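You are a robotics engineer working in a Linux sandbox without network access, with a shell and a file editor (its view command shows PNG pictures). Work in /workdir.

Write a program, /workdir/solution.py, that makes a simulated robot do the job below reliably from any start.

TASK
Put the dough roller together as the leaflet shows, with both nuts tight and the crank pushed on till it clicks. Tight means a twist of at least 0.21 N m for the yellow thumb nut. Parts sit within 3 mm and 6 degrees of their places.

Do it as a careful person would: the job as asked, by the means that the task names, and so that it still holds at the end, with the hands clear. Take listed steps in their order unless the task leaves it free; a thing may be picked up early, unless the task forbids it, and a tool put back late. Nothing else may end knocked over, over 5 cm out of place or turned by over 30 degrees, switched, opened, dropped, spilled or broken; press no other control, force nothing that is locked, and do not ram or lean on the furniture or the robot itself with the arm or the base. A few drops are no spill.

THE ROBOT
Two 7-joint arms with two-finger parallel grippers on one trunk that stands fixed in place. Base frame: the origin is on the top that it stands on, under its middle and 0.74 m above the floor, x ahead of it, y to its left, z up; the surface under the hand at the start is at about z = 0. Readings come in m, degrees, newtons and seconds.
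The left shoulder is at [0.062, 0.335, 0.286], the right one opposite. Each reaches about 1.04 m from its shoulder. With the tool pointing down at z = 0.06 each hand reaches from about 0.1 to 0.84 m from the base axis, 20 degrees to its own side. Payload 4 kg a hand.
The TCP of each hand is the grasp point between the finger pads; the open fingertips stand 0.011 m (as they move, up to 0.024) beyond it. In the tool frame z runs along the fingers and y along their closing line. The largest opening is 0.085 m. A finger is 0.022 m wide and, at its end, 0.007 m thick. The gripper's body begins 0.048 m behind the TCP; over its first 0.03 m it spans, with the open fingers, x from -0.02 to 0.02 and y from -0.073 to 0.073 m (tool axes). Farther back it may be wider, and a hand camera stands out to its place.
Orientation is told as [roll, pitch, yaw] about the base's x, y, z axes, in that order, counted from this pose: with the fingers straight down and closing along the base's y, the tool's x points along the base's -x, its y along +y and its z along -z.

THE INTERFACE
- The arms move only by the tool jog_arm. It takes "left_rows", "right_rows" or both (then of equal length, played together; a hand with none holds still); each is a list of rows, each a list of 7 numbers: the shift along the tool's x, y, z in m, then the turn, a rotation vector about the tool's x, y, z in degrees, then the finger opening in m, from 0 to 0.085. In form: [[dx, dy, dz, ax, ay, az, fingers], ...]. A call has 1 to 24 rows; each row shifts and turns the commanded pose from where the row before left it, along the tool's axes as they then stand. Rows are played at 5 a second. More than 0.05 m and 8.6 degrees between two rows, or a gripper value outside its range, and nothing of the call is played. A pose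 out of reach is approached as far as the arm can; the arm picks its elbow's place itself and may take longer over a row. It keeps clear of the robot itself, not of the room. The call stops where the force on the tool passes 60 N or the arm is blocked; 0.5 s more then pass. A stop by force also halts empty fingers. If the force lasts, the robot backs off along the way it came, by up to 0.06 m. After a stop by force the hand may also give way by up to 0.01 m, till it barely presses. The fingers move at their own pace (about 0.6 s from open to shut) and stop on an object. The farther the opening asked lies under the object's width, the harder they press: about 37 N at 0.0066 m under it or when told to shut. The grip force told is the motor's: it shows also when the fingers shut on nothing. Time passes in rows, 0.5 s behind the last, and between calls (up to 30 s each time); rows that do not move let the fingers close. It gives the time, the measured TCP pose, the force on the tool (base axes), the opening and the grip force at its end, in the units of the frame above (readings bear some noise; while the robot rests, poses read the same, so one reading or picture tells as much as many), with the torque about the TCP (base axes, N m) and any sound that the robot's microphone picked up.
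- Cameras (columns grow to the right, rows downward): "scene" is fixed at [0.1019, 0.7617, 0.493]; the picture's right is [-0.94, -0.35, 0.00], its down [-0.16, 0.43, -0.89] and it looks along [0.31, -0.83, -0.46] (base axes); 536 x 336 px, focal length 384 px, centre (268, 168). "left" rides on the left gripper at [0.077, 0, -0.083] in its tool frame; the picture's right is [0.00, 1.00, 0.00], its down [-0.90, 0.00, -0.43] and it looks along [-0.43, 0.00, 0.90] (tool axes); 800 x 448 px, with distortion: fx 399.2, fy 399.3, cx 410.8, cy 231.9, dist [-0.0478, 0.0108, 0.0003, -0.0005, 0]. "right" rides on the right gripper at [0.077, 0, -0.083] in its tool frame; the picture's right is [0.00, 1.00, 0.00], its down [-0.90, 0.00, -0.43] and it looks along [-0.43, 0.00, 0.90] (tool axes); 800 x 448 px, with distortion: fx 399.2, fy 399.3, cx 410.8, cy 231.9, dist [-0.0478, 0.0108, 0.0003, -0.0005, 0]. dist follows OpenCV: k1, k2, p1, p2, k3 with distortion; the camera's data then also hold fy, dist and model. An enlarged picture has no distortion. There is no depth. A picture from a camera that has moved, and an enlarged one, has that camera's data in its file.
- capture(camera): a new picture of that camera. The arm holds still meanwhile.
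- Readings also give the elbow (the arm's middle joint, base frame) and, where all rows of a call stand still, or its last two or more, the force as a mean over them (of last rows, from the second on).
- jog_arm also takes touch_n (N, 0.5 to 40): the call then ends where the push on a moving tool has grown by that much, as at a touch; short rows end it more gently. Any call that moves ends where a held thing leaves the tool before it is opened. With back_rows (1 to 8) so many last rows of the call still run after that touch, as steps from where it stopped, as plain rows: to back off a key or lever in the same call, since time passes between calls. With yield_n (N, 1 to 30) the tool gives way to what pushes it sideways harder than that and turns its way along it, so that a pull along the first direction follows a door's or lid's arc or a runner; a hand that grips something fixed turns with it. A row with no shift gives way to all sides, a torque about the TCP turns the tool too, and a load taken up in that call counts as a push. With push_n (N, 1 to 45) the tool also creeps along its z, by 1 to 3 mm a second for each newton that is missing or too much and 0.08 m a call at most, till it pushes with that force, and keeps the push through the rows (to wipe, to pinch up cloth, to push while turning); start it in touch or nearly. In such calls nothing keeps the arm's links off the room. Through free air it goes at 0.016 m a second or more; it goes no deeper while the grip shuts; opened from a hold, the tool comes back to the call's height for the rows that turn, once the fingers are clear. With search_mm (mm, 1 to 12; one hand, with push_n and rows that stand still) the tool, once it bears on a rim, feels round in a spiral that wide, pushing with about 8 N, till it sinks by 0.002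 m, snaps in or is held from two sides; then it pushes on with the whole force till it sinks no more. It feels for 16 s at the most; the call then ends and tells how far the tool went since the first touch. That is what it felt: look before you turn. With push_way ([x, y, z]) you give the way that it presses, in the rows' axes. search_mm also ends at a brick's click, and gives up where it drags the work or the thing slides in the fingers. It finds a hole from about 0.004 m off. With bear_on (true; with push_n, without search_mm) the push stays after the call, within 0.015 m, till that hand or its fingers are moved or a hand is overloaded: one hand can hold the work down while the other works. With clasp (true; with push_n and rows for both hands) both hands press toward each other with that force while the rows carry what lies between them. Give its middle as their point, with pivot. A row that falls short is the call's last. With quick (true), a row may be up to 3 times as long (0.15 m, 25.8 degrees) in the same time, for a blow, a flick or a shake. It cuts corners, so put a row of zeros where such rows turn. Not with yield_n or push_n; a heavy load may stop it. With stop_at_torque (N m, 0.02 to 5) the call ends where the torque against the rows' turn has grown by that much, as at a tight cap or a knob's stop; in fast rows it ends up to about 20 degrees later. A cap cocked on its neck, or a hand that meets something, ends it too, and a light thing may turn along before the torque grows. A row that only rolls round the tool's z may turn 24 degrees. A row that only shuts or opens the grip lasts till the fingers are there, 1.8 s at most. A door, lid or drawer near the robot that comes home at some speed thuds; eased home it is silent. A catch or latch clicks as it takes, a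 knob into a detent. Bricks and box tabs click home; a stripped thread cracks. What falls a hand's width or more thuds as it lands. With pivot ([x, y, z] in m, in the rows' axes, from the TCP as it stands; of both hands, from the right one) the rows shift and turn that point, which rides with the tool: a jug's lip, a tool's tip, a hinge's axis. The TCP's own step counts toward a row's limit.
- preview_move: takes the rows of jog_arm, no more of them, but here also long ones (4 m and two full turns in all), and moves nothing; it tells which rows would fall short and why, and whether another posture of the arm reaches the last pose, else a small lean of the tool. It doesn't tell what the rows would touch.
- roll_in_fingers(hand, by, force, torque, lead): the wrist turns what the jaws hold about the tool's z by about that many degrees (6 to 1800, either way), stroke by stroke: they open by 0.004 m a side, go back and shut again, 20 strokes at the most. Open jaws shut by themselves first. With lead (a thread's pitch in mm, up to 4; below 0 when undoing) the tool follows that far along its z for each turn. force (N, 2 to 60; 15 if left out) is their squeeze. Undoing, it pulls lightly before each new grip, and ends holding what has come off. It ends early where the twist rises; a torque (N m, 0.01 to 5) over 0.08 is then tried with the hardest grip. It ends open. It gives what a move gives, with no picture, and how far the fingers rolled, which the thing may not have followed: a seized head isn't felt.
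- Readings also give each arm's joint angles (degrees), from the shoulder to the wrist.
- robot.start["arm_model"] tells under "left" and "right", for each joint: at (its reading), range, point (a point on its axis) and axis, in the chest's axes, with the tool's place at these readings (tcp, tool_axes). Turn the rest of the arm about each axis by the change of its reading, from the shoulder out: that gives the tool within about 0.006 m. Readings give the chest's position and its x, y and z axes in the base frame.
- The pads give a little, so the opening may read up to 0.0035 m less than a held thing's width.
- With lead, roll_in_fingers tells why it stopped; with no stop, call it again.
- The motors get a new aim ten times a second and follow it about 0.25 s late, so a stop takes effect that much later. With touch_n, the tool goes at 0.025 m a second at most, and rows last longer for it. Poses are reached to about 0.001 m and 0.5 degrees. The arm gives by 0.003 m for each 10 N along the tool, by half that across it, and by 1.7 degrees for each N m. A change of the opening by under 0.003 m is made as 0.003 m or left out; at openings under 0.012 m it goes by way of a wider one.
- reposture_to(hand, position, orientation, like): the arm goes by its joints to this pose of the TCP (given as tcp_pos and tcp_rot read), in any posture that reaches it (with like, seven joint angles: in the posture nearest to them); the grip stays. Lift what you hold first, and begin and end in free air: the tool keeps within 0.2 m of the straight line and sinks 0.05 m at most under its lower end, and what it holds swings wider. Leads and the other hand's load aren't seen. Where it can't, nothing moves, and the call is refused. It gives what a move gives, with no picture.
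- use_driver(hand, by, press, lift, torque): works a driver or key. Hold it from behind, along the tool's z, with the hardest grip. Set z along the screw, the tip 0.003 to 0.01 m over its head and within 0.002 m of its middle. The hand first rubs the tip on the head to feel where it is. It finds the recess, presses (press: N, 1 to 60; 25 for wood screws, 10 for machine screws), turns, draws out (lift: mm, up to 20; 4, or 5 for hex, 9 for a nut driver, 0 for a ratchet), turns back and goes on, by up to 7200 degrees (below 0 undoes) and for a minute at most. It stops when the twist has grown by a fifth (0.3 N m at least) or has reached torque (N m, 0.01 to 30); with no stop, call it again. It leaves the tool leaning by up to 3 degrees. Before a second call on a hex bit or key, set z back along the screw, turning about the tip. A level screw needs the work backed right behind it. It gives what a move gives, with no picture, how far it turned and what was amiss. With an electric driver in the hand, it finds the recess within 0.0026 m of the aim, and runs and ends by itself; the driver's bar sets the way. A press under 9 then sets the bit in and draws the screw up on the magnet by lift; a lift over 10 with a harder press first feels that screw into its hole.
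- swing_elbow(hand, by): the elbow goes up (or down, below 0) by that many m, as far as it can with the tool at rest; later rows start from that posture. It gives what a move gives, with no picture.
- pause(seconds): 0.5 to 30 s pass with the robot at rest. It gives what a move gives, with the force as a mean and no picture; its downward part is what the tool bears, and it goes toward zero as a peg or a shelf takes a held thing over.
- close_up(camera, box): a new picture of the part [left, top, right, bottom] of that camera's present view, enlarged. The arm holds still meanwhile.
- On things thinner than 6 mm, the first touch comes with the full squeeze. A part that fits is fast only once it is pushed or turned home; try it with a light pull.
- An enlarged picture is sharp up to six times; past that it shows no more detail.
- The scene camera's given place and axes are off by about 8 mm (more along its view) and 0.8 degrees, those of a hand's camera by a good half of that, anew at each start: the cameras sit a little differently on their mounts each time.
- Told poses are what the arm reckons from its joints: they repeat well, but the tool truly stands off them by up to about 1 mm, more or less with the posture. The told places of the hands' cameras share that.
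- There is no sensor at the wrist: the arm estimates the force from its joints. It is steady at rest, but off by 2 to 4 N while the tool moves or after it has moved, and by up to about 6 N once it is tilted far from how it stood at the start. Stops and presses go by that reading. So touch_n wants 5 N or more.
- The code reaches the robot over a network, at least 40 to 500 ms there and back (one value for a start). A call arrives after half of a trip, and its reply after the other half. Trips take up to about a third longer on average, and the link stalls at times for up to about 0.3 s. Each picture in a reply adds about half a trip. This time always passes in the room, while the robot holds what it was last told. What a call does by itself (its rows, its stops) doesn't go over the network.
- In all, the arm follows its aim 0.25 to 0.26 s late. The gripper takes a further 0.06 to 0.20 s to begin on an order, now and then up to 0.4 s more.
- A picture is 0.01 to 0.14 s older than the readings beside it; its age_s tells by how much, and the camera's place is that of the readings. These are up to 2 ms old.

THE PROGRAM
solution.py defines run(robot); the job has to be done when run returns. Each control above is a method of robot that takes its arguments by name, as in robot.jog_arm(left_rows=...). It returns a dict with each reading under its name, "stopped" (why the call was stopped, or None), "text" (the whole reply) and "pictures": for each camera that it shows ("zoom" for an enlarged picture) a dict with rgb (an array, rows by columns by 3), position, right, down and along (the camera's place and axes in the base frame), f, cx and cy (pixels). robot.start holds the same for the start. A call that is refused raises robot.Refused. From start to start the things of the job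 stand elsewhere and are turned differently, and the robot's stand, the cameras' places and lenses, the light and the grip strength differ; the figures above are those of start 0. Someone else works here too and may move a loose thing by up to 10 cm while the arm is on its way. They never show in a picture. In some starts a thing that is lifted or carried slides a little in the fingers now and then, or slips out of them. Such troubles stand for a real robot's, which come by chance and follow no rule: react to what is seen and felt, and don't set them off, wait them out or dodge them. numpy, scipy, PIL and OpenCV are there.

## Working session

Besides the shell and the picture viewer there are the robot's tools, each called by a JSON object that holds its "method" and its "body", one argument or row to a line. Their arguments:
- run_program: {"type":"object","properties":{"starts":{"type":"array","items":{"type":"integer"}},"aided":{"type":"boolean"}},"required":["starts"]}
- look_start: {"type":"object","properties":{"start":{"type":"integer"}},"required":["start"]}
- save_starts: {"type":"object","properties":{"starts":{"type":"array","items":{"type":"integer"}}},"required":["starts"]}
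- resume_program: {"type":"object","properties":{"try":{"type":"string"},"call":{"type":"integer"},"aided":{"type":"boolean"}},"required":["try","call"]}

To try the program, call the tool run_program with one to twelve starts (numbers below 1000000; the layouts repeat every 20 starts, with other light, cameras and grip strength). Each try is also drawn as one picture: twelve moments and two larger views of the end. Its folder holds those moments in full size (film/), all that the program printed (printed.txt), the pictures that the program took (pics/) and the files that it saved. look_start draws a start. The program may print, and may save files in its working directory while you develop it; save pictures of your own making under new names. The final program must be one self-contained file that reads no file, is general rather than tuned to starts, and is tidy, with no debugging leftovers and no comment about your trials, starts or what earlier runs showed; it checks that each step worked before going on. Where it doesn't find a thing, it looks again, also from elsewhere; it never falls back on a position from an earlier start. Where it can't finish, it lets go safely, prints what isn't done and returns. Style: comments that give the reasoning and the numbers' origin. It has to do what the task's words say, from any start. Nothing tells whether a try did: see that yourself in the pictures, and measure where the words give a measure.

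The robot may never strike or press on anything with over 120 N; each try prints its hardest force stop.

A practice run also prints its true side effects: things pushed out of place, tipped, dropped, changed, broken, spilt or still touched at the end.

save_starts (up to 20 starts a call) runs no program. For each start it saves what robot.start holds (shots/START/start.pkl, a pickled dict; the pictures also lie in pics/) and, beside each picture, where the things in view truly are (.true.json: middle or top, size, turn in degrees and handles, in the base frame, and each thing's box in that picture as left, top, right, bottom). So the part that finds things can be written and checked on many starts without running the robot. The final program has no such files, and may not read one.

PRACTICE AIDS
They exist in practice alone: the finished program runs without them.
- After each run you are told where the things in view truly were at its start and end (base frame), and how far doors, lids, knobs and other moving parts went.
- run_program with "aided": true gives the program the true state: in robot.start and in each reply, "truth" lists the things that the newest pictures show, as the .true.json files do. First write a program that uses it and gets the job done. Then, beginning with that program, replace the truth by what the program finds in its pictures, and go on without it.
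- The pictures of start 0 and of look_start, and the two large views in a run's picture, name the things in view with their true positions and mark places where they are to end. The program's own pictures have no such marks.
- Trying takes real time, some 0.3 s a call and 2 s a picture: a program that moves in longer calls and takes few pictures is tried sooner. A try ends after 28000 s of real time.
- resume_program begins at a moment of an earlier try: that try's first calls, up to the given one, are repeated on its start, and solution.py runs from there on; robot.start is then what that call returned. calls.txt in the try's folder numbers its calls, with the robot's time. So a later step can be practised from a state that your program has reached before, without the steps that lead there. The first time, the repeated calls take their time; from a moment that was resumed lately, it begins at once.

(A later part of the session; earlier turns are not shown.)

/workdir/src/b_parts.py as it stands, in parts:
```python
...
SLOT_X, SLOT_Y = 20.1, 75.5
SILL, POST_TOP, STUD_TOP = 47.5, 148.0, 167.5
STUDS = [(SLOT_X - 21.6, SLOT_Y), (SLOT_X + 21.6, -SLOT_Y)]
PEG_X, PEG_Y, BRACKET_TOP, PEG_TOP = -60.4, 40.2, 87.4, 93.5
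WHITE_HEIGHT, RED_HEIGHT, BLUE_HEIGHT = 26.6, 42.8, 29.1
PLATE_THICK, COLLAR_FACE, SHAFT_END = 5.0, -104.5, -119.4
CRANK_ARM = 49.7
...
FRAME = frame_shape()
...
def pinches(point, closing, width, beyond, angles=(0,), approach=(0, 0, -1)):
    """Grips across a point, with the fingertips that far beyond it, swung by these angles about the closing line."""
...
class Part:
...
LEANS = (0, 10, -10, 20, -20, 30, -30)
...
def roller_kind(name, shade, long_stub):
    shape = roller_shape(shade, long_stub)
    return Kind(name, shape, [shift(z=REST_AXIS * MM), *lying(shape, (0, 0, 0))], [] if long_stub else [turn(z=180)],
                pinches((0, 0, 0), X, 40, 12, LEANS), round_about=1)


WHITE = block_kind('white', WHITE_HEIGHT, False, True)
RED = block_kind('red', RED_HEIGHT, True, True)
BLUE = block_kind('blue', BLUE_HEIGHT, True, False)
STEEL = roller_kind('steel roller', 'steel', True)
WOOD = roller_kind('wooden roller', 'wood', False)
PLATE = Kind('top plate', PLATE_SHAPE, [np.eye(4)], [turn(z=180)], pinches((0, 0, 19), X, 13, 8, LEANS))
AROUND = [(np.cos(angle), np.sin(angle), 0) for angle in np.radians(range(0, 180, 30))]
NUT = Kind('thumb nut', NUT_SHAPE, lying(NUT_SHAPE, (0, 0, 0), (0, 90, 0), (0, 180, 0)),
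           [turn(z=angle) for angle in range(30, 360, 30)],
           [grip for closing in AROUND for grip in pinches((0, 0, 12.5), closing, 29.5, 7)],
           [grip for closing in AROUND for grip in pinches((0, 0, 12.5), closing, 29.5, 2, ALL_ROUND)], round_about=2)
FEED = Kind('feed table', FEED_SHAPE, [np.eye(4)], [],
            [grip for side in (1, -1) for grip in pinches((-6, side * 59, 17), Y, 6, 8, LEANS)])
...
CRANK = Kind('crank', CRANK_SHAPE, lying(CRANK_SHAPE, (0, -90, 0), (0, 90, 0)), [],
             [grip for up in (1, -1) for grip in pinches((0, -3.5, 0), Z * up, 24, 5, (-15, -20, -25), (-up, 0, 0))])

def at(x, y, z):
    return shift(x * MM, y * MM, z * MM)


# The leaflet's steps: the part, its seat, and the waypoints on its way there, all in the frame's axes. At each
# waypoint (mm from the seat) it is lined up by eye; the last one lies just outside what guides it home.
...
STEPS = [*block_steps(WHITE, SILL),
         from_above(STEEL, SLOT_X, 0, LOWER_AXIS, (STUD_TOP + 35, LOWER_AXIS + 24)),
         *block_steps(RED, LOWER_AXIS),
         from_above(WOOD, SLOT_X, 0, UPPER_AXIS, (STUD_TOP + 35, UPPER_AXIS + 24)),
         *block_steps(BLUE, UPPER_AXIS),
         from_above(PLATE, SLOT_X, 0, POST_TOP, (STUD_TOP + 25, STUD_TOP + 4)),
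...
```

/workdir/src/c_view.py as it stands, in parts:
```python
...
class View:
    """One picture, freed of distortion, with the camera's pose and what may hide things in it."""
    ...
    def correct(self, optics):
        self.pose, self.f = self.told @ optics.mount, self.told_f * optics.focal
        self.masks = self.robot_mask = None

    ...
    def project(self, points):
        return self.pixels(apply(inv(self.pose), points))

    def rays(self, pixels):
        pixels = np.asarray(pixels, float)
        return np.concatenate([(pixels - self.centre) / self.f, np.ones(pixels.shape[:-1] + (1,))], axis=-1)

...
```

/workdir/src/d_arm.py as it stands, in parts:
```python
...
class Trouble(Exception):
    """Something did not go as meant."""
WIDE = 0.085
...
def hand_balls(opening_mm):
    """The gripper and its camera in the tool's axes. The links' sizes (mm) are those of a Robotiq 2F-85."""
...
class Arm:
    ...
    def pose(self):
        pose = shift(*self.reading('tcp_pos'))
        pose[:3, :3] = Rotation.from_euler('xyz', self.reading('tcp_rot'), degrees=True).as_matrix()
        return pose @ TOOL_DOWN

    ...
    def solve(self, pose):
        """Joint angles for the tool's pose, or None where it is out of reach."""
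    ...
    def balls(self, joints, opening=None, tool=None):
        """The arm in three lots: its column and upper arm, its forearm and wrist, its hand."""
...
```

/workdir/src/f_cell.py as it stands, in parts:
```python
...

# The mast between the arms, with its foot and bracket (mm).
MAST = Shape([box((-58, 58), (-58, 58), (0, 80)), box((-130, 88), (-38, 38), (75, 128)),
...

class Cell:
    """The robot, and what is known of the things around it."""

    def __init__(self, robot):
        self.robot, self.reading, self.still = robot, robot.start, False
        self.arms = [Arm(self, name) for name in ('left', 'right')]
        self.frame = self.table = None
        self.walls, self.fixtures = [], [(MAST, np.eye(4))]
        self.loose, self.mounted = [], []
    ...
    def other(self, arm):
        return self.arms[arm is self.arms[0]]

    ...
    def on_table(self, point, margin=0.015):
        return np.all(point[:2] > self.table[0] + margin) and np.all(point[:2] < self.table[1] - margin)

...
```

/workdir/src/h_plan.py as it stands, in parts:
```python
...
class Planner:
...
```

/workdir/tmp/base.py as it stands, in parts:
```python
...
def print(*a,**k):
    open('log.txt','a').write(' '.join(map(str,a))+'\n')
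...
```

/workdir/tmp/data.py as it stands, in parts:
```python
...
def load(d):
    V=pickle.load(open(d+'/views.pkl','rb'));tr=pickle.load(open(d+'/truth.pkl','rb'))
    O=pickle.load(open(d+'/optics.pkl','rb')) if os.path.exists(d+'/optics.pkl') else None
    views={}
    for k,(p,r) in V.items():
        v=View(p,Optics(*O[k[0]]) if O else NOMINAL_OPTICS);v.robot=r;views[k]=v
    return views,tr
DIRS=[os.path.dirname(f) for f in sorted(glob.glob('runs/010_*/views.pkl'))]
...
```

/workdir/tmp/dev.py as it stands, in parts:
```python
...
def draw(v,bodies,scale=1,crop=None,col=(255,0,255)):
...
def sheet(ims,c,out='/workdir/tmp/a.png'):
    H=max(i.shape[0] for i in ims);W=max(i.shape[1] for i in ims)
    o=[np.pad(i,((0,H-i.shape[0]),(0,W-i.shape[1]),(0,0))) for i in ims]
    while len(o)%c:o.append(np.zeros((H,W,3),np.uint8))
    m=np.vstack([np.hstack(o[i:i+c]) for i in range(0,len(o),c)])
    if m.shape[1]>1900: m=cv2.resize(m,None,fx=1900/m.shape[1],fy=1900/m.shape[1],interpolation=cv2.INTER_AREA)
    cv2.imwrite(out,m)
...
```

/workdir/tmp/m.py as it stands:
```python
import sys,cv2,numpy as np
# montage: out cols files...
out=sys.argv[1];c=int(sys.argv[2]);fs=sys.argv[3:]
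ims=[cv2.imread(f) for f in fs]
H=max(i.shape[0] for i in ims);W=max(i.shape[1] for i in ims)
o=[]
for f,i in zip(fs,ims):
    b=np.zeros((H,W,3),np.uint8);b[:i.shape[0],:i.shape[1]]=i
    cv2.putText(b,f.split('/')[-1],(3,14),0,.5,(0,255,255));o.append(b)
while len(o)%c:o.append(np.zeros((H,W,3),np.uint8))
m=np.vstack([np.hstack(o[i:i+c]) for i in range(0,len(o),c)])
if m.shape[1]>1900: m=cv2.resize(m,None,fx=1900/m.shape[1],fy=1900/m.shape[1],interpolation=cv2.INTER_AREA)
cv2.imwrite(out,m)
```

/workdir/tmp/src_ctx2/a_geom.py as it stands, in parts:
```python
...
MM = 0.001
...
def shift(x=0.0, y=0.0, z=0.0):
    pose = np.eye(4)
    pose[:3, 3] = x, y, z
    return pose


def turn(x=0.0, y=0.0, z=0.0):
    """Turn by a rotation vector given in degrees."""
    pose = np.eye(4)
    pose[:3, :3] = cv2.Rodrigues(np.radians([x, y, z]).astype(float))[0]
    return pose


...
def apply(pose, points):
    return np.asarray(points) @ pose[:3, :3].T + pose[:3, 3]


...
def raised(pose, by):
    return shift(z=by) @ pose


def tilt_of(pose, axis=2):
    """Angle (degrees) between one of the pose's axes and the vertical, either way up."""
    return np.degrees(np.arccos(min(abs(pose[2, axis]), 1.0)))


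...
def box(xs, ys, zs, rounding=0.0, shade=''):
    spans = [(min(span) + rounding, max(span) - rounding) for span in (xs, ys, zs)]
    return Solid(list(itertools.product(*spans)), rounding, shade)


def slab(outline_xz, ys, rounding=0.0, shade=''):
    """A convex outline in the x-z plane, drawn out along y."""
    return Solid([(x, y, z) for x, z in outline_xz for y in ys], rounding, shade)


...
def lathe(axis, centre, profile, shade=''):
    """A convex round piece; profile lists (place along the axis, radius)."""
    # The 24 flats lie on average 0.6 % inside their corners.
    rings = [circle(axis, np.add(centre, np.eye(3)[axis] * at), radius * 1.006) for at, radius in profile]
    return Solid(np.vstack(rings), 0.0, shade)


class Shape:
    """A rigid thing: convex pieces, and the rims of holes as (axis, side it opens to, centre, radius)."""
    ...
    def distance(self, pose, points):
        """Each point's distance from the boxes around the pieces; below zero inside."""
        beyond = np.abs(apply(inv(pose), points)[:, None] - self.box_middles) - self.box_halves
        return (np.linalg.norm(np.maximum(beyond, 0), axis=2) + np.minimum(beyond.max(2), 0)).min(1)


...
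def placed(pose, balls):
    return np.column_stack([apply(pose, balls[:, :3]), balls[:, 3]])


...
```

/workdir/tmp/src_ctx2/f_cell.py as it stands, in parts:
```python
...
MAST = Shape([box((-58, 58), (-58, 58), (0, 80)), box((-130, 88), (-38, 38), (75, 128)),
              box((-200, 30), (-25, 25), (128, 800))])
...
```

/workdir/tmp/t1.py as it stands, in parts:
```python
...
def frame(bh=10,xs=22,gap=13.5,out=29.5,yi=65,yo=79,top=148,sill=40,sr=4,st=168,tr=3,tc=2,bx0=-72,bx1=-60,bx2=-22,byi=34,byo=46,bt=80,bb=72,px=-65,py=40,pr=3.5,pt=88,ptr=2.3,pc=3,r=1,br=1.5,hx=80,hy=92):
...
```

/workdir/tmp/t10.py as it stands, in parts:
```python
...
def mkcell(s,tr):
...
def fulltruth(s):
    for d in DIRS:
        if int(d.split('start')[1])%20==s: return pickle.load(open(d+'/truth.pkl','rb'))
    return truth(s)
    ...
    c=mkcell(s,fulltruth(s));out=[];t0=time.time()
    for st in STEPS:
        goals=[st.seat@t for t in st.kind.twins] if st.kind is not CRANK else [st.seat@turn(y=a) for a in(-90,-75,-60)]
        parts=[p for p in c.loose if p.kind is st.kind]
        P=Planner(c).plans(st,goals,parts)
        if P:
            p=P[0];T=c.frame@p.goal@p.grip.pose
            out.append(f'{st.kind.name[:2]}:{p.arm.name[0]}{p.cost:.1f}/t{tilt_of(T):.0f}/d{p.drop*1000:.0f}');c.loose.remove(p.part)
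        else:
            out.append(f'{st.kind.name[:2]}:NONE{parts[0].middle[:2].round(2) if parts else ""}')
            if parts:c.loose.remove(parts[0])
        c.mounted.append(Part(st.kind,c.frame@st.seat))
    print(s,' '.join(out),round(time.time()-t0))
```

```bash
cd /workdir; cat > tmp/t11.py <<'E'
from t10 import *
c=mkcell(0,fulltruth(0));c.mounted=[Part(s.kind,c.frame@s.seat) for s in STEPS[:2]]
st=STEPS[2];P=Planner(c);a=c.arms[0]
for g,l in zip(STEEL.grips,np.repeat(LEANS,2)):
    T=c.frame@st.seat@g.pose
    for op in(40,48):
        b=placed(T,hand_balls(op));d=FRAME.distance(c.frame,b[:,:3])-b[:,3];i=d.argmin()
        print(l,op,(d[i]*1000).round(1),(hand_balls(op)[i]*1000).round(),a.solve(T) is not None,end=' | ')
    print()
E
python3 tmp/t11.py
```

```text
0 40 1.4 [ 78.   0. -95.  20.] False | 0 48 1.4 [ 78.   0. -95.  20.] False | 
0 40 1.4 [ 78.   0. -95.  20.] True | 0 48 1.4 [ 78.   0. -95.  20.] True | 
10 40 1.4 [-38.   0. -99.  23.] False | 10 48 1.4 [-38.   0. -99.  23.] False | 
10 40 -0.9 [  64.    0. -103.   20.] True | 10 48 -0.9 [  64.    0. -103.   20.] True | 
-10 40 -0.9 [  64.    0. -103.   20.] True | -10 48 -0.9 [  64.    0. -103.   20.] True | 
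-10 40 1.4 [-38.   0. -99.  23.] True | -10 48 1.4 [-38.   0. -99.  23.] True | 
20 40 -5.4 [-38.   0. -99.  23.] False | 20 48 -5.4 [-38.   0. -99.  23.] False | 
20 40 -0.2 [  50.    0. -110.   20.] True | 20 48 -0.2 [  50.    0. -110.   20.] True | 
-20 40 -0.2 [  50.    0. -110.   20.] True | -20 48 -0.2 [  50.    0. -110.   20.] True | 
-20 40 -5.4 [-38.   0. -99.  23.] True | -20 48 -5.4 [-38.   0. -99.  23.] True | 
30 40 -17.9 [   0.    8. -115.   38.] False | 30 48 -17.9 [   0.    8. -115.   38.] False | 
30 40 -17.9 [   0.   -8. -115.   38.] True | 30 48 -17.9 [   0.   -8. -115.   38.] True | 
-30 40 -17.9 [   0.   -8. -115.   38.] True | -30 48 -17.9 [   0.   -8. -115.   38.] True | 
-30 40 -17.9 [   0.    8. -115.   38.] True | -30 48 -17.9 [   0.    8. -115.   38.] True | 
```

```bash
cd /workdir; python3 - <<'E'
def sub(f,a,b,n=1):
    s=open(f).read(); assert a in s,(f,a); open(f,'w').write(s.replace(a,b,n))
f='src/b_parts.py'
s=open(f).read()
a=s.index("# The leaflet's steps:")
s=s[:a]+'''# One of the leaflet's steps, in the frame's axes. goals: the poses that count as seated. waypoints: where, in mm from
# the seat, the part is lined up by eye; the last one lies just outside what guides it home. slide: how many mm it may
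# be left to slide down its guides, where the hand cannot follow it all the way.
Step = collections.namedtuple('Step', 'kind goals waypoints slide')
LOWER_AXIS = SILL + WHITE_HEIGHT
UPPER_AXIS = LOWER_AXIS + RED_HEIGHT


def from_above(kind, x, y, z, heights, slide=0):
    return Step(kind, [at(x, y, z) @ twin for twin in kind.twins], [(0, 0, height - z) for height in heights], slide)


def block_steps(kind, z):
    return [from_above(kind, SLOT_X, side * SLOT_Y, z, (STUD_TOP + 12, POST_TOP + 4), 36) for side in (1, -1)]


STEPS = [*block_steps(WHITE, SILL),
         from_above(STEEL, SLOT_X, 0, LOWER_AXIS, (STUD_TOP + 35, LOWER_AXIS + 24), 6),
         *block_steps(RED, LOWER_AXIS),
         from_above(WOOD, SLOT_X, 0, UPPER_AXIS, (STUD_TOP + 35, UPPER_AXIS + 24), 6),
         *block_steps(BLUE, UPPER_AXIS),
         from_above(PLATE, SLOT_X, 0, POST_TOP, (STUD_TOP + 25, STUD_TOP + 4)),
         *[from_above(NUT, *stud, POST_TOP + PLATE_THICK, (STUD_TOP + 25, STUD_TOP + 5)) for stud in STUDS],
         # The feed table's far edge ends under the top plate, so it comes in from the near side.
         Step(FEED, [at(PEG_X + 18.1, 0, BRACKET_TOP)], [(-25, 0, 95), (-20, 0, 16), (0, 0, PEG_TOP + 4 - BRACKET_TOP)], 0),
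         # The crank goes on with its arm about level, as it lay on the table.
         Step(CRANK, [at(SLOT_X, COLLAR_FACE, LOWER_AXIS) @ turn(y=angle) for angle in (-90, -75, 75, 90)],
              [(0, -45, 60), (0, -35, 0), (0, SHAFT_END - COLLAR_FACE - 5, 0)], 0)]
'''
s=s.replace("pinches((0, 0, 0), X, 40, 12, LEANS), round_about=1","pinches((0, 0, 0), X, 40, 10, LEANS), round_about=1")
s=s.replace('''(-15, -20, -25), (-up, 0, 0))])''','''(-15, -20, -25), (-up, 0, 0))],
             [grip for up in (1, -1) for grip in pinches((0, -48, -CRANK_ARM), Z, 23.2, 7, LEANS, (-up, 0, 0))])''')
s=s.replace('''pinches((0, 0, 19), X, 13, 8, LEANS))''','''pinches((0, 0, 19), X, 13, 8, LEANS),
             pinches((0, 0, 19), X, 13, 6, (40, -40, 50, -50)))''')
open(f,'w').write(s)
E
cat > src/h_plan.py <<'E'


# ---------------------------------------------------------------- choosing a hand and a grip

# How to take a part: clearance is how far the fingers open beyond it on either side.
Take = collections.namedtuple('Take', 'cost arm part grip clearance')
# Where to bring it: to a goal in the frame, to be let go that high above it; or else to a pose on the table.
Plan = collections.namedtuple('Plan', 'cost take goal slide table_pose')
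# How high the hand stays above a part to look at it, and how far each finger opens to let one go.
HOVER, RELEASE = 0.07, 0.004


class Planner:
    """Rates the ways to do one step, as things stand. A cost of 1 is about as bad as a lean of 25 degrees."""

    def __init__(self, cell, step, failures):
        self.cell, self.step, self.failures = cell, step, failures
        # The other arm waits at its parking place meanwhile.
        self.others = {cell.other(arm): np.vstack(arm.balls(arm.solve(arm.park), WIDE)) for arm in cell.arms}
        self.seatings = {}

    def gap(self, arm, tool, opening, bodies):
        """How far the arm keeps from everything with its tool there; -1 where that is out of reach."""
        joints = arm.solve(tool)
        return -1.0 if joints is None else self.cell.gap(arm, joints, bodies, self.others[arm], opening, tool)

    @staticmethod
    def posture_cost(arm, tool):
        """An upright hand near its shoulder is placed most exactly, and joints at their limits cannot correct."""
        joints = arm.solve(tool)
        room = np.minimum(joints - arm.LOWEST, arm.HIGHEST - joints).min()
        return (tilt_of(tool) / 25) ** 2 + max(12 - room, 0) / 6 + np.linalg.norm(tool[:2, 3] - arm.shoulder[:2])

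    def take(self, arm, part, pose, grip):
        """How to take the part, or set it down, at that pose on the table; None where it can't be done."""
        tool = pose @ grip.pose
        # Fingers that lean across their closing line would push the part along the table.
        if tool[2, 2] > -0.45 or abs(tool[2, 1]) > 0.15 or arm.solve(tool) is None:
            return None
        hand, bodies, takes = placed(tool, hand_balls(round(grip.width / MM))), self.cell.bodies(part), []
        if (hand[:, 2] - hand[:, 3]).min() < 1.5 * MM:
            return None
        for clearance in (0.010, 0.005):
            gap, opening = 0.1, min(grip.width + 2 * clearance, WIDE)
            for height in (0, 0.025, 0.05, HOVER + 0.01):
                gap = min(gap, self.gap(arm, raised(tool, height), opening, bodies)) if gap > 0.003 else gap
            if gap > 0.003:
                cost = self.posture_cost(arm, tool) + max(0.015 - gap, 0) / 0.004 + (0.010 - clearance) / 0.005
                takes.append(Take(cost + 3 * self.failures[arm, id(grip)], arm, part, grip, clearance))
            if not -0.008 < gap < 0.015:
                break
        return min(takes, key=lambda take: take.cost, default=None)

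    def seating(self, arm, grip):
        """The best (cost, goal, slide) for a part that is held so, or None."""
        if (arm, id(grip)) not in self.seatings:
            rated = [found for goal in self.step.goals if (found := self.rate_goal(arm, grip, goal))]
            self.seatings[arm, id(grip)] = min(rated, key=lambda found: found[0], default=None)
        return self.seatings[arm, id(grip)]

    def rate_goal(self, arm, grip, goal):
        frame, bodies = self.cell.frame, self.cell.bodies()
        tools = [frame @ at(*waypoint) @ goal @ grip.pose for waypoint in self.step.waypoints]
        gap = min(self.gap(arm, tool, grip.width, bodies) for tool in tools)
        for slide in np.arange(0, self.step.slide + 1, 2) * MM if gap > 0.003 else ():
            tool = raised(frame @ goal @ grip.pose, slide)
            if min(self.gap(arm, tool, grip.width + spare, bodies) for spare in (2 * RELEASE, 0)) > 0.0025:
                return self.posture_cost(arm, tool) + slide / 0.015 + max(0.010 - gap, 0) / 0.004, goal, slide
        return None

    def direct(self, part, pose):
        """The best way to take the part from that pose straight to its seat, or None."""
        plans = []
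        for arm, grip in itertools.product(self.cell.arms, part.kind.grips):
            if (take := self.take(arm, part, pose, grip)) and (seating := self.seating(arm, grip)):
                plans.append(Plan(take.cost + seating[0], take, *seating[1:], None))
        return min(plans, key=lambda plan: plan.cost, default=None)

    def free_spots(self, arm, part):
        """Places with room for the part and an open hand, at a handy distance from the arm's shoulder."""
        grid = np.array([(x, y, 0.02) for x in np.arange(0.12, 0.52, 0.02) for y in np.arange(-0.6, 0.61, 0.02)])
        grid = grid[[self.cell.on_table(point, 0.16) for point in grid]]
        room = np.min([shape.distance(pose, grid) for shape, pose in self.cell.bodies(part)], axis=0) - part.kind.shape.radius
        reach = np.linalg.norm(grid[:, :2] - arm.shoulder[:2], axis=1)
        merit = np.minimum(room, 0.07) - 0.3 * np.abs(reach - 0.38) - 0.03 * np.linalg.norm(grid - part.middle, axis=1)
        spots = []
        for index in np.argsort(-merit):
            if room[index] > 0.01 and all(np.linalg.norm(grid[index, :2] - spot) > 0.07 for spot in spots):
                spots.append(grid[index, :2])
        return spots[:3]

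    def via_table(self, part):
        """The best way to set the part down where it is handier: in the open, or turned to a better rest."""
        kind, plans = part.kind, []
        takes = [take for arm, grip in itertools.product(self.cell.arms, kind.grips + kind.spare_grips)
                 if (take := self.take(arm, part, part.pose, grip))]
        onward = {}
        for rank in range(max(kind.rank(part.pose), 1)):
            rest = kind.rests[rank] if kind not in (STEEL, WOOD) else kind.rests[-1]
            middle = apply(rest, kind.shape.middle)
            for take in sorted(takes, key=lambda take: take.cost):
                if plans and take.cost > min(plan.cost for plan in plans) - 3:
                    break
                for spot in self.free_spots(take.arm, part):
                    poses = [shift(*spot) @ turn(z=yaw) @ shift(*-middle[:2]) @ rest for yaw in range(0, 360, 30)]
                    downs = [(down.cost, yaw) for yaw, pose in enumerate(poses) if (down := self.take(take.arm, part, pose, take.grip))]
                    for cost, yaw in sorted(downs)[:2]:
                        if rank == 0 and (*spot, yaw) not in onward:
                            onward[*spot, yaw] = self.direct(part, poses[yaw])
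                        if rank > 0 or onward[*spot, yaw]:
                            later = onward[*spot, yaw].cost if rank == 0 else 10 * rank
                            plans.append(Plan(take.cost + cost + later, take, None, 0.0, poses[yaw]))
            if plans:
                break
        return min(plans, key=lambda plan: plan.cost, default=None)

    def best(self, parts):
        for way in (lambda part: self.direct(part, part.pose), self.via_table):
            if plans := [plan for part in parts if (plan := way(part))]:
                return min(plans, key=lambda plan: plan.cost)
        raise Trouble(f'no hand can take the {self.step.kind.name} as it lies')
E
python3 - <<'E'
s=open('/workdir/tmp/t10.py').read()
a=s.index("    for st in STEPS:")
s=s[:a]+'''    for st in STEPS:
        parts=[p for p in c.loose if p.kind is st.kind];o=st.kind.name[:2]+':'
        try:
          while parts:
            p=Planner(c,st,collections.Counter()).best(parts);t=p.take
            if p.goal is None:
                o+=f'[{t.part.middle[:2].round(2)}{t.arm.name[0]}{t.cost:.1f}/t{tilt_of(t.part.pose@t.grip.pose):.0f}>{p.table_pose[:2,3].round(2)}]';t.part.pose=p.table_pose;continue
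            T=c.frame@p.goal@t.grip.pose
            o+=f'{t.arm.name[0]}{p.cost:.0f}'+(f'/d{p.slide*1000:.0f}' if st.kind is STEEL else '');c.loose.remove(t.part);break
        except Trouble:
            o+=f'NONE{parts[0].middle[:2].round(2)}';c.loose.remove(parts[0])
        out.append(o)
        c.mounted.append(Part(st.kind,c.frame@st.goals[0]))
    print(s,' '.join(out),round(time.time()-t0))
'''
open('/workdir/tmp/t10.py','w').write(s)
E
python3 tmp/t10.py
```

```text
0 wh:l2 wh:l5 st:l1/d0 re:r1 re:r1 wo:l1 bl:r2 bl:r2 to:r2 th:r1 th:r1 fe:r1 cr:r3 6
1 wh:r4 wh:r5 st:r1/d0 re:r1 re:r2 wo:r1 bl:r2 bl:l3 to:r1 th:r1 th:[[ 0.14 -0.49]r1.6/t30>[ 0.36 -0.56]]r1 fe:l1 cr:r4 6
2 wh:r3 wh:r4 st:l1/d0 re:r1 re:r1 wo:l1 bl:l2 bl:r2 to:l1 th:r1 th:[[ 0.08 -0.21]l1.5/t15>[0.4 0.5]]l1 fe:r1 cr:r3 7
3 wh:r5 wh:[[ 0.09 -0.05]l4.5/t30>[0.36 0.58]]l2 st:l4/d6 re:[[ 0.06 -0.12]l1.9/t30>[0.36 0.58]]l1 re:[[0.05 0.12]r5.0/t45>[ 0.4  -0.24]]r1 wo:l1 bl:l1 bl:r4 to:r3 th:l1 th:[[ 0.29 -0.04]r0.7/t15>[ 0.4  -0.24]]r1 fe:r1 cr:r3 10
4 wh:r5 wh:[[0.16 0.27]r1.0/t15>[ 0.18 -0.06]]l2 st:l2/d0 re:l1 re:r1 wo:l1 bl:r2 bl:r2 to:l1 th:l1 th:[[ 0.3  -0.32]r0.7/t15>[ 0.34 -0.1 ]]r1 fe:r1 cr:r3 9
5 wh:l3 wh:r4 st:r1/d0 re:l1 re:l1 wo:l1 bl:r2 bl:[[ 0.11 -0.06]l1.8/t30>[0.4  0.48]]l2 to:l1 th:[[ 0.25 -0.33]l1.0/t15>[0.4  0.48]]l1 th:[[ 0.24 -0.41]l1.1/t15>[0.4  0.48]]l1 fe:r1 cr:r3 10
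6 wh:r3 wh:[[0.12 0.  ]l1.8/t30>[0.32 0.6 ]]l2 st:l2/d0 re:l1 re:r5 wo:l1 bl:l1 bl:l4 to:l1 th:l1 th:l1 fe:r1 cr:r3 7
7 wh:r3 wh:l4 st:r2/d2 re:l1 re:r2 wo:r2 bl:l3 bl:NONE[0.06 0.23] to:l1 th:[[ 0.14 -0.23]l0.9/t15>[0.42 0.24]]l1 th:[[-0.01 -0.21]r3.2/t30>[ 0.42 -0.38]]r1 fe:l1 cr:r2 10
8 wh:l2 wh:r2 st:r1/d0 re:r2 re:r3 wo:l1 bl:l2 bl:l2 to:l1 th:r1 th:l3 fe:l1 cr:r3 6
9 wh:r3 wh:l2 st:l5/d6 re:l3 re:l5 wo:l1 bl:l2 bl:[[ 0.09 -0.12]l0.8/t15>[ 0.16 -0.04]]l1 to:l1 th:r1 th:l1 fe:r1 cr:r3 7
10 wh:l3 wh:r6 st:l1/d0 re:l1 re:l5 wo:l1 bl:l2 bl:r4 to:l1 th:r1 th: fe:l1 cr:r4 4
11 wh:r2 wh:r4 st:r1/d0 re:r1 re:l5 wo:l1 bl:[[ 0.04 -0.2 ]l2.0/t30>[0.2 0.1]]r2 bl:NONE[0.09 0.05] to:l2 th:r1 th:[[ 0.1  -0.54]r1.3/t15>[ 0.36 -0.48]]r1 fe:r1 cr:NONE[ 0.46 -0.45] 8
12 wh:r2 wh:r2 st:l1/d0 re:l1 re:r3 wo:l1 bl:l2 bl:l2 to:r3 th:[[ 0.31 -0.32]r0.6/t15>[ 0.38 -0.38]]r1 th:[[ 0.1  -0.15]l0.8/t15>[ 0.16 -0.02]]r1 fe:r1 cr:r3 9
13 wh:l2 wh:r5 st:l1/d0 re:l1 re:r1 wo:l1 bl:l3 bl:r5 to:l1 th:l1 th:r1 fe:r1 cr:r3 5
14 wh:r2 wh:r4 st:r1/d0 re:l1 re:l2 wo:r1 bl:l2 bl:r4 to:NONE[ 0.03 -0.16] th:r2 th:l3 fe:r1 cr:r3 5
15 wh:r4 wh:l4 st:l2/d0 re:l4 re:[[ 0.06 -0.16]l1.9/t30>[0.34 0.58]]l1 wo:l1 bl:r2 bl:[[0.1  0.18]r0.9/t15>[ 0.44 -0.34]]r1 to:l1 th:r1 th:NONE[0.11 0.01] fe:l1 cr:r2 4
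16 wh:l2 wh:l2 st:l1/d0 re:r1 re:r1 wo:l1 bl:l2 bl:r2 to:l1 th:l2 th:l4 fe:r3 cr:r4 5
17 wh:r2 wh:[[0.12 0.23]r2.4/t15>[ 0.28 -0.08]]r2 st:r3/d2 re:r2 re:l5 wo:l1 bl:[[0.02 0.16]r1.9/t30>[ 0.3  -0.08]]l2 bl:NONE[0.12 0.02] to:l1 th:l1 th:[[ 0.24 -0.3 ]l1.0/t15>[0.38 0.54]]l1 fe:l1 cr:r3 9
18 wh:l2 wh:r2 st:r2/d2 re:l1 re:l1 wo:l1 bl:r6 bl:[[0.12 0.24]r0.9/t15>[ 0.38 -0.42]]r1 to:l1 th:r1 th:r2 fe:r1 cr:r3 5
19 wh:l2 wh:r4 st:l1/d0 re:r1 re:r3 wo:l1 bl:l1 bl:r2 to:l1 th:r1 th:l2 fe:r1 cr:r3 5
```

```bash
cd /workdir; python3 - <<'E'
import sys;sys.path.insert(0,'tmp')
from data import *
print(DIRS)
ims=[]
for d in DIRS:
    if d[-2:] in('31','37'):
        views,tr=load(d)
        for h in('left','right'):
            ims.append(draw(views[h,'s4'],[(MAST,np.eye(4))],1.15))
sheet(ims,2)
E
```

```text
['runs/010_start23', 'runs/010_start25', 'runs/010_start27', 'runs/010_start31', 'runs/010_start34', 'runs/010_start36', 'runs/010_start37', 'runs/010_start39', 'runs/010_start41']
```

View /workdir/tmp/a.png

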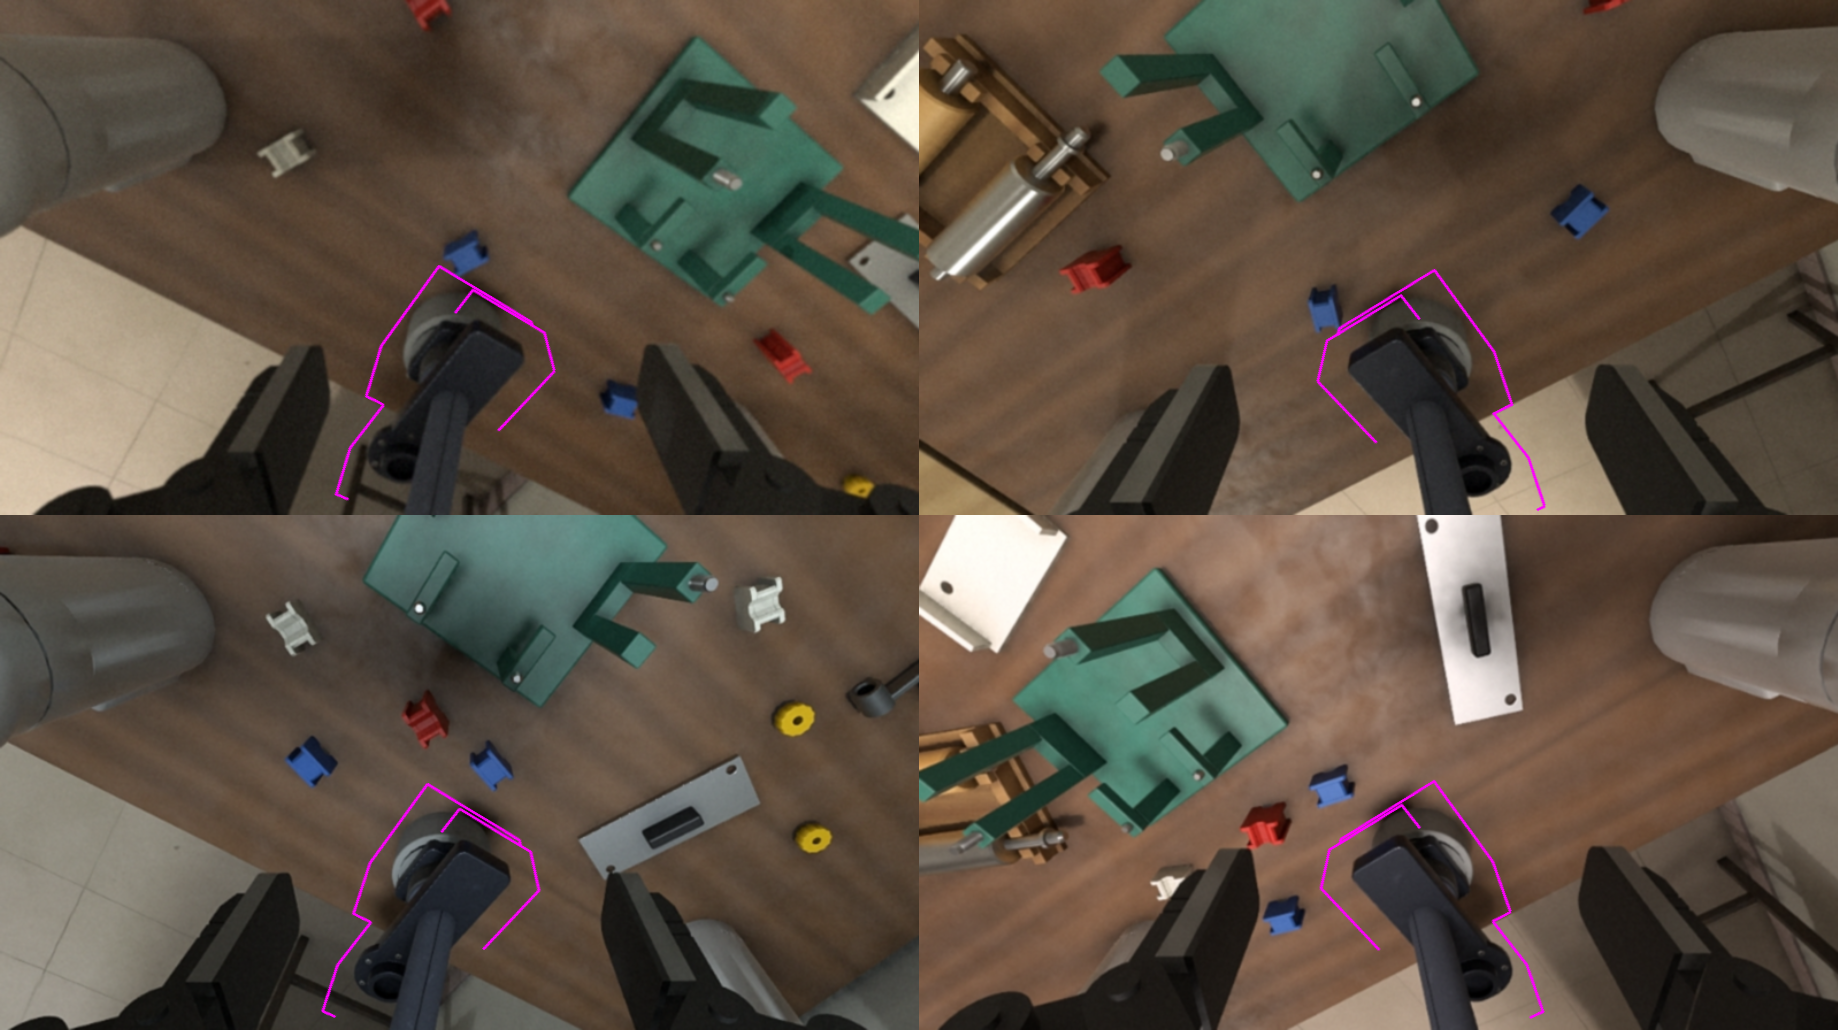

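```bash
cd /workdir; cat > tmp/t12.py <<'E'
from data import *
views,tr=load('runs/010_start37')
ims=[]
for k in[('left','s4'),('right','s4'),('left','s1'),('right','s1'),('left','s0'),('right','s0')]:
    v=views[k];c=v.project(np.array([0,0,.09]));S=4;o=c-75
    im=cv2.warpAffine(np.clip(v.rgb*1.7,0,255).astype(np.uint8)[:,:,::-1],np.array([[S,0,-o[0]*S],[0,S,-o[1]*S]]),(600,600),flags=cv2.INTER_CUBIC)
    print(k,o,v.pose[:3,3]);ims.append(im)
sheet(ims,3)
st=pickle.load(open('shots/3/start.pkl','rb'))
E
python3 tmp/t12.py; python3 tmp/m.py tmp/b.png 3 shots/{1,2,3,4,5,6}/pics/000_scene.png
```

```text
('left', 's4') [306.463 266.756] [0.246 0.139 0.415]
('right', 's4') [363.128 265.744] [ 0.238 -0.132  0.412]
('left', 's1') [530.509 274.748] [0.306 0.244 0.496]
('right', 's1') [131.708 275.496] [ 0.296 -0.243  0.493]
('left', 's0') [539.631 493.972] [0.405 0.244 0.56 ]
('right', 's0') [123.803 501.149] [ 0.396 -0.243  0.553]
```

View /workdir/tmp/a.png

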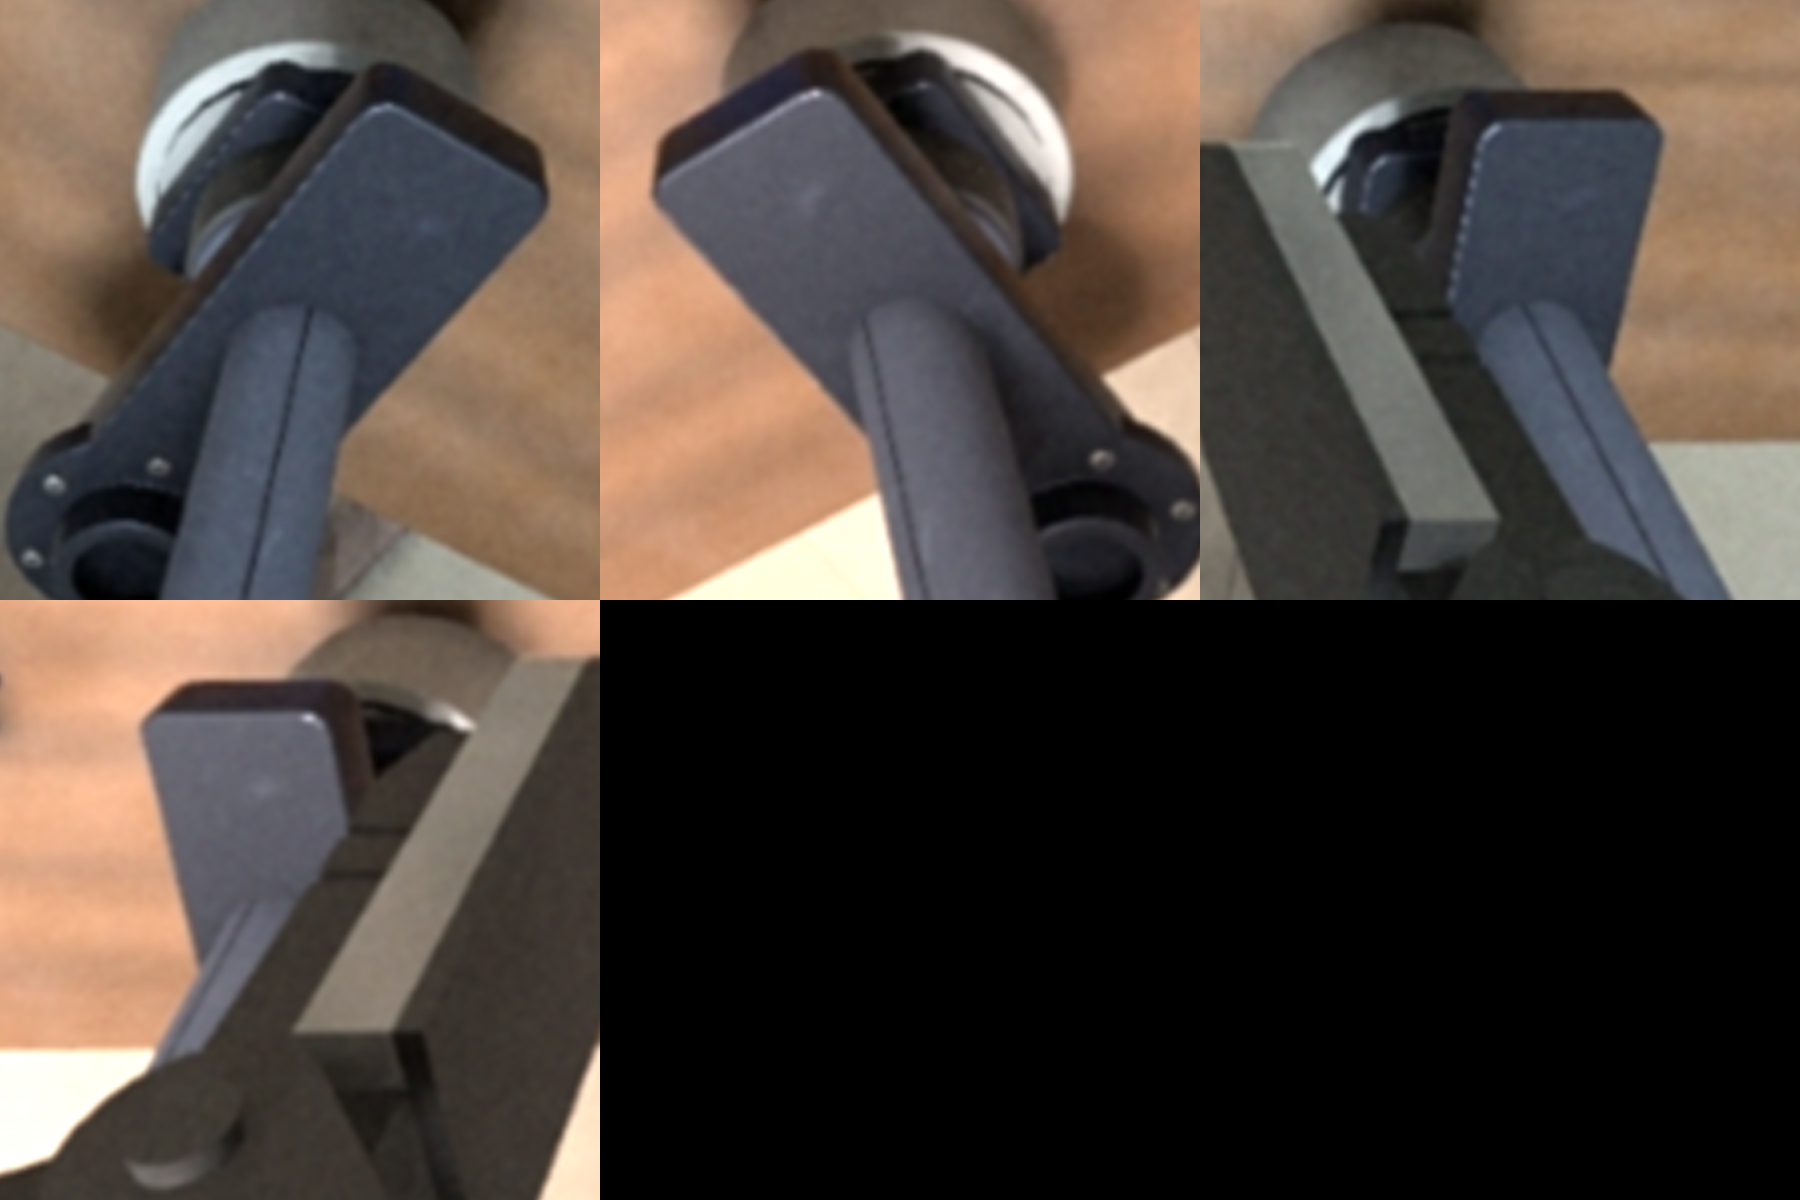

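```bash
cd /workdir; cat > tmp/t13.py <<'E'
from data import *
views,tr=load('runs/010_start37')
K=[('left','s4'),('right','s4'),('left','s1'),('right','s1')]
def ray(i,p):
    v=views[K[i]];o=v.project(np.array([0,0,.09]))-75
    d=v.rays(o+np.array(p)/4)@v.pose[:3,:3].T;return v.pose[:3,3],d/np.linalg.norm(d)
def tri(ps):
    A=np.zeros((3,3));b=np.zeros(3)
    for i,p in enumerate(ps):
        if p is None:continue
        c,d=ray(i,p);M=np.eye(3)-np.outer(d,d);A+=M;b+=M@c
    return np.linalg.solve(A,b)*1000
print('y+',tri([(380,105),(57,192),(288,125),(143,115)]))
print('y-',tri([(547,197),(222,88),(460,125),(320,115)]))
print('y+ low',tri([(370,60),(60,145),(262,92),None]))
print('pole',tri([(312,305),(265,315),(323,303),(255,305)]))
n=[np.cross(ray(0,(312,305))[1],ray(0,(248,600))[1]),np.cross(ray(1,(265,315))[1],ray(1,(318,600))[1]),np.cross(ray(2,(323,303))[1],ray(2,(480,600))[1])]
print(np.linalg.svd(np.array(n))[2][-1])
print('foot front top',tri([(300,42),(300,35),None,None]))
M=Shape([lathe(2,(0,0,0),[(0,47),(50,47)]),slab([(-130,75),(-130,95),(75,120),(75,100)],(-24,24))])
for s in(1,2):
  v=View(pickle.load(open(f'shots/{s}/start.pkl','rb'))['pictures']['scene'])
E
python3 tmp/t13.py
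```

```text
y+ [ 70.857  22.872 105.32 ]
y- [ 71.342 -25.211 105.4  ]
y+ low [70.19  23.443 86.68 ]
pole [ 11.656   3.116 106.051]
[ 0.209 -0.014 -0.978]
foot front top [-16.64   -1.332 -59.69 ]
```

View /workdir/tmp/b.png

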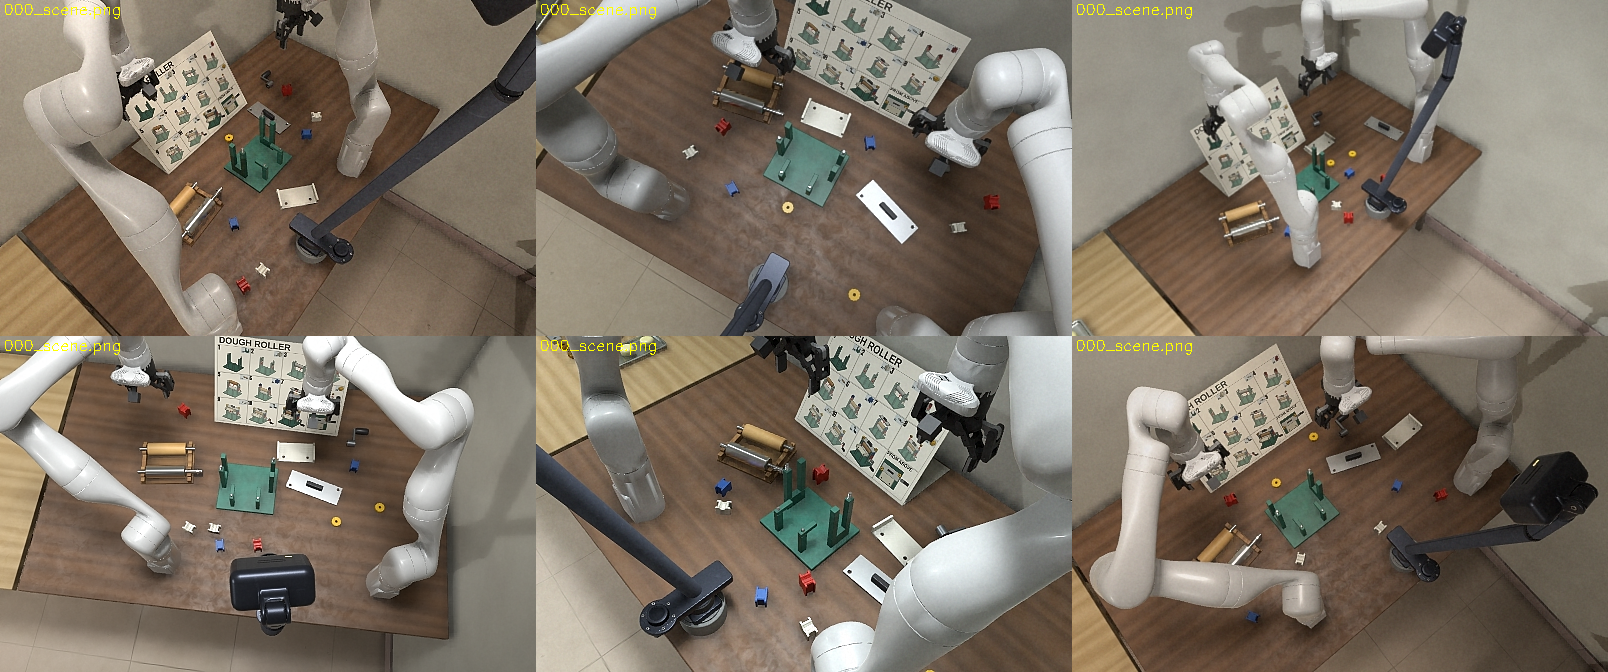

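```bash
cd /workdir; python3 - <<'E'
f='src/f_cell.py';s=open(f).read()
a=s.index('# The mast between');b=s.index('class Cell')
s=s[:a]+'''# The mast between the arms (mm): its round foot, its neck, its bracket and its pole, which leans back by 12 degrees.
MAST = Shape([box((-47, 47), (-30, 30), (0, 48)), box((-30, 30), (-47, 47), (0, 48)), box((-40, 40), (-40, 40), (0, 48)),
              box((-38, 38), (-28, 28), (48, 85)), box((-130, 74), (-27, 27), (84, 108)),
              *[box((-15 - 0.21 * z, 36 - 0.21 * z), (-16, 16), (z, z + 140)) for z in range(108, 800, 140)]])


'''+s[b:]
open(f,'w').write(s)
E
python3 tmp/t10.py 3 7 11 14 15 17; cat > tmp/t11.py <<'E'
from t10 import *
c=mkcell(11,fulltruth(11));p=[p for p in c.loose if p.kind is CRANK][0];print(p.pose,c.table)
P=Planner(c,STEPS[-1],collections.Counter())
for a in c.arms:
  for g in CRANK.grips+CRANK.spare_grips:
    T=p.pose@g.pose
    if T[2,2]<0:print(a.name,round(tilt_of(T)),a.solve(T),P.take(a,p,p.pose,g) is not None,P.seating(a,g) is not None, a.solve(c.frame@STEPS[-1].goals[0]@g.pose))
E
python3 tmp/t11.py | grep right
```

```text
3 wh:r2 wh:[[ 0.09 -0.05]l1.9/t15>[0.36 0.58]]l2 st:l4/d6 re:r1 re:l1 wo:l1 bl:l1 bl:r4 to:r3 th:l1 th:[[ 0.29 -0.04]r0.7/t15>[ 0.4  -0.24]]r1 fe:r1 cr:r3 9
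7 wh:r2 wh:l4 st:r2/d2 re:l1 re:r1 wo:r2 bl:l2 bl:l6 to:l1 th:[[-0.01 -0.21]l0.9/t15>[0.42 0.24]]l1 th:[[ 0.14 -0.23]l0.9/t15>[0.42 0.24]]l1 fe:l1 cr:r2 12
11 wh:r2 wh:r4 st:r1/d0 re:r1 re:l4 wo:l1 bl:[[0.09 0.05]r0.7/t15>[ 0.36 -0.56]]r1 bl:[[ 0.04 -0.2 ]l1.1/t15>[0.2 0.1]]r1 to:l2 th:r1 th:[[ 0.1  -0.54]r1.3/t15>[ 0.36 -0.48]]r1 fe:r1 cr:NONE[ 0.46 -0.45] 13
14 wh:r2 wh:r4 st:r1/d0 re:l1 re:l2 wo:r1 bl:l2 bl:r2 to:l2 th:r2 th:l3 fe:r1 cr:r3 7
15 wh:l3 wh:l4 st:l2/d0 re:l1 re:l4 wo:l1 bl:r2 bl:r3 to:l1 th:r1 th:[[0.11 0.01]l0.8/t15>[0.34 0.58]]l1 fe:l1 cr:r2 7
17 wh:r2 wh:r7 st:r3/d2 re:r1 re:l5 wo:l1 bl:r2 bl:r5 to:l1 th:l1 th:[[ 0.24 -0.3 ]l1.0/t15>[0.38 0.54]]l1 fe:l1 cr:r3 7
right 15 [-23.347  37.988  -0.    118.498 -37.157  24.728 -68.544] True True None
right 15 [-23.347  37.988  -0.    118.498 -37.128  24.72  111.43 ] True True None
right 20 [-27.379  38.928  -0.    119.62  -48.819  26.709 -53.568] True True None
right 20 [-27.379  38.928  -0.    119.62  -48.798  26.698 126.413] True True None
right 25 [-31.369  40.378  -0.    120.359 -57.659  29.915 -41.256] True True None
right 25 None False True None
right 0 [ -19.634   40.808   -0.     106.944   -0.014   32.247 -106.356] True True [  17.681   20.264   -0.     132.731   -0.016   27.004 -107.669]
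right 0 [-19.634  40.808  -0.    106.944   0.014  32.248  73.621] True True [ 17.681  20.264  -0.    132.731   0.016  27.005  72.303]
right 10 [ -12.868   42.873   -0.     103.16    14.733   38.861 -125.024] True True [  27.706   22.884   -0.     129.274   16.126   33.577 -131.614]
right 10 [-12.868  42.873  -0.    103.16   14.754  38.867  54.959] True True [ 27.706  22.884  -0.    129.274  16.149  33.584  48.367]
right 10 [-26.902  40.489  -0.    109.552 -20.135  29.898 -81.605] True True [  6.413  20.126  -0.    135.087 -23.599  25.553 -75.001]
right 10 [-26.902  40.489  -0.    109.552 -20.108  29.893  98.372] True True [  6.413  20.126  -0.    135.087 -23.569  25.547 104.972]
right 20 None False True None
right 20 [-6.896 46.462 -0.    98.353 23.812 47.771 42.835] True True [ 35.952  27.423  -0.    124.959  24.296  42.313  33.876]
right 20 [-34.243  42.006  -0.    110.855 -39.2    32.757 -57.425] True True [ -5.013  22.716  -0.    136.137 -42.89   30.052 -45.867]
right 20 [-34.243  42.006  -0.    110.855 -39.181  32.747 122.559] True True None
right 30 None False False None
right 30 [-1.857 51.296 -0.    92.68  29.344 57.635 35.185] True True [ 42.397  33.287  -0.    120.017  28.15   51.525  25.071]
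right 30 [-41.189  45.266  -0.    110.783 -51.732  39.373 -39.595] True True [-15.401  27.758  -0.    135.776 -52.285  37.552 -26.641]
right 30 None False True None
```

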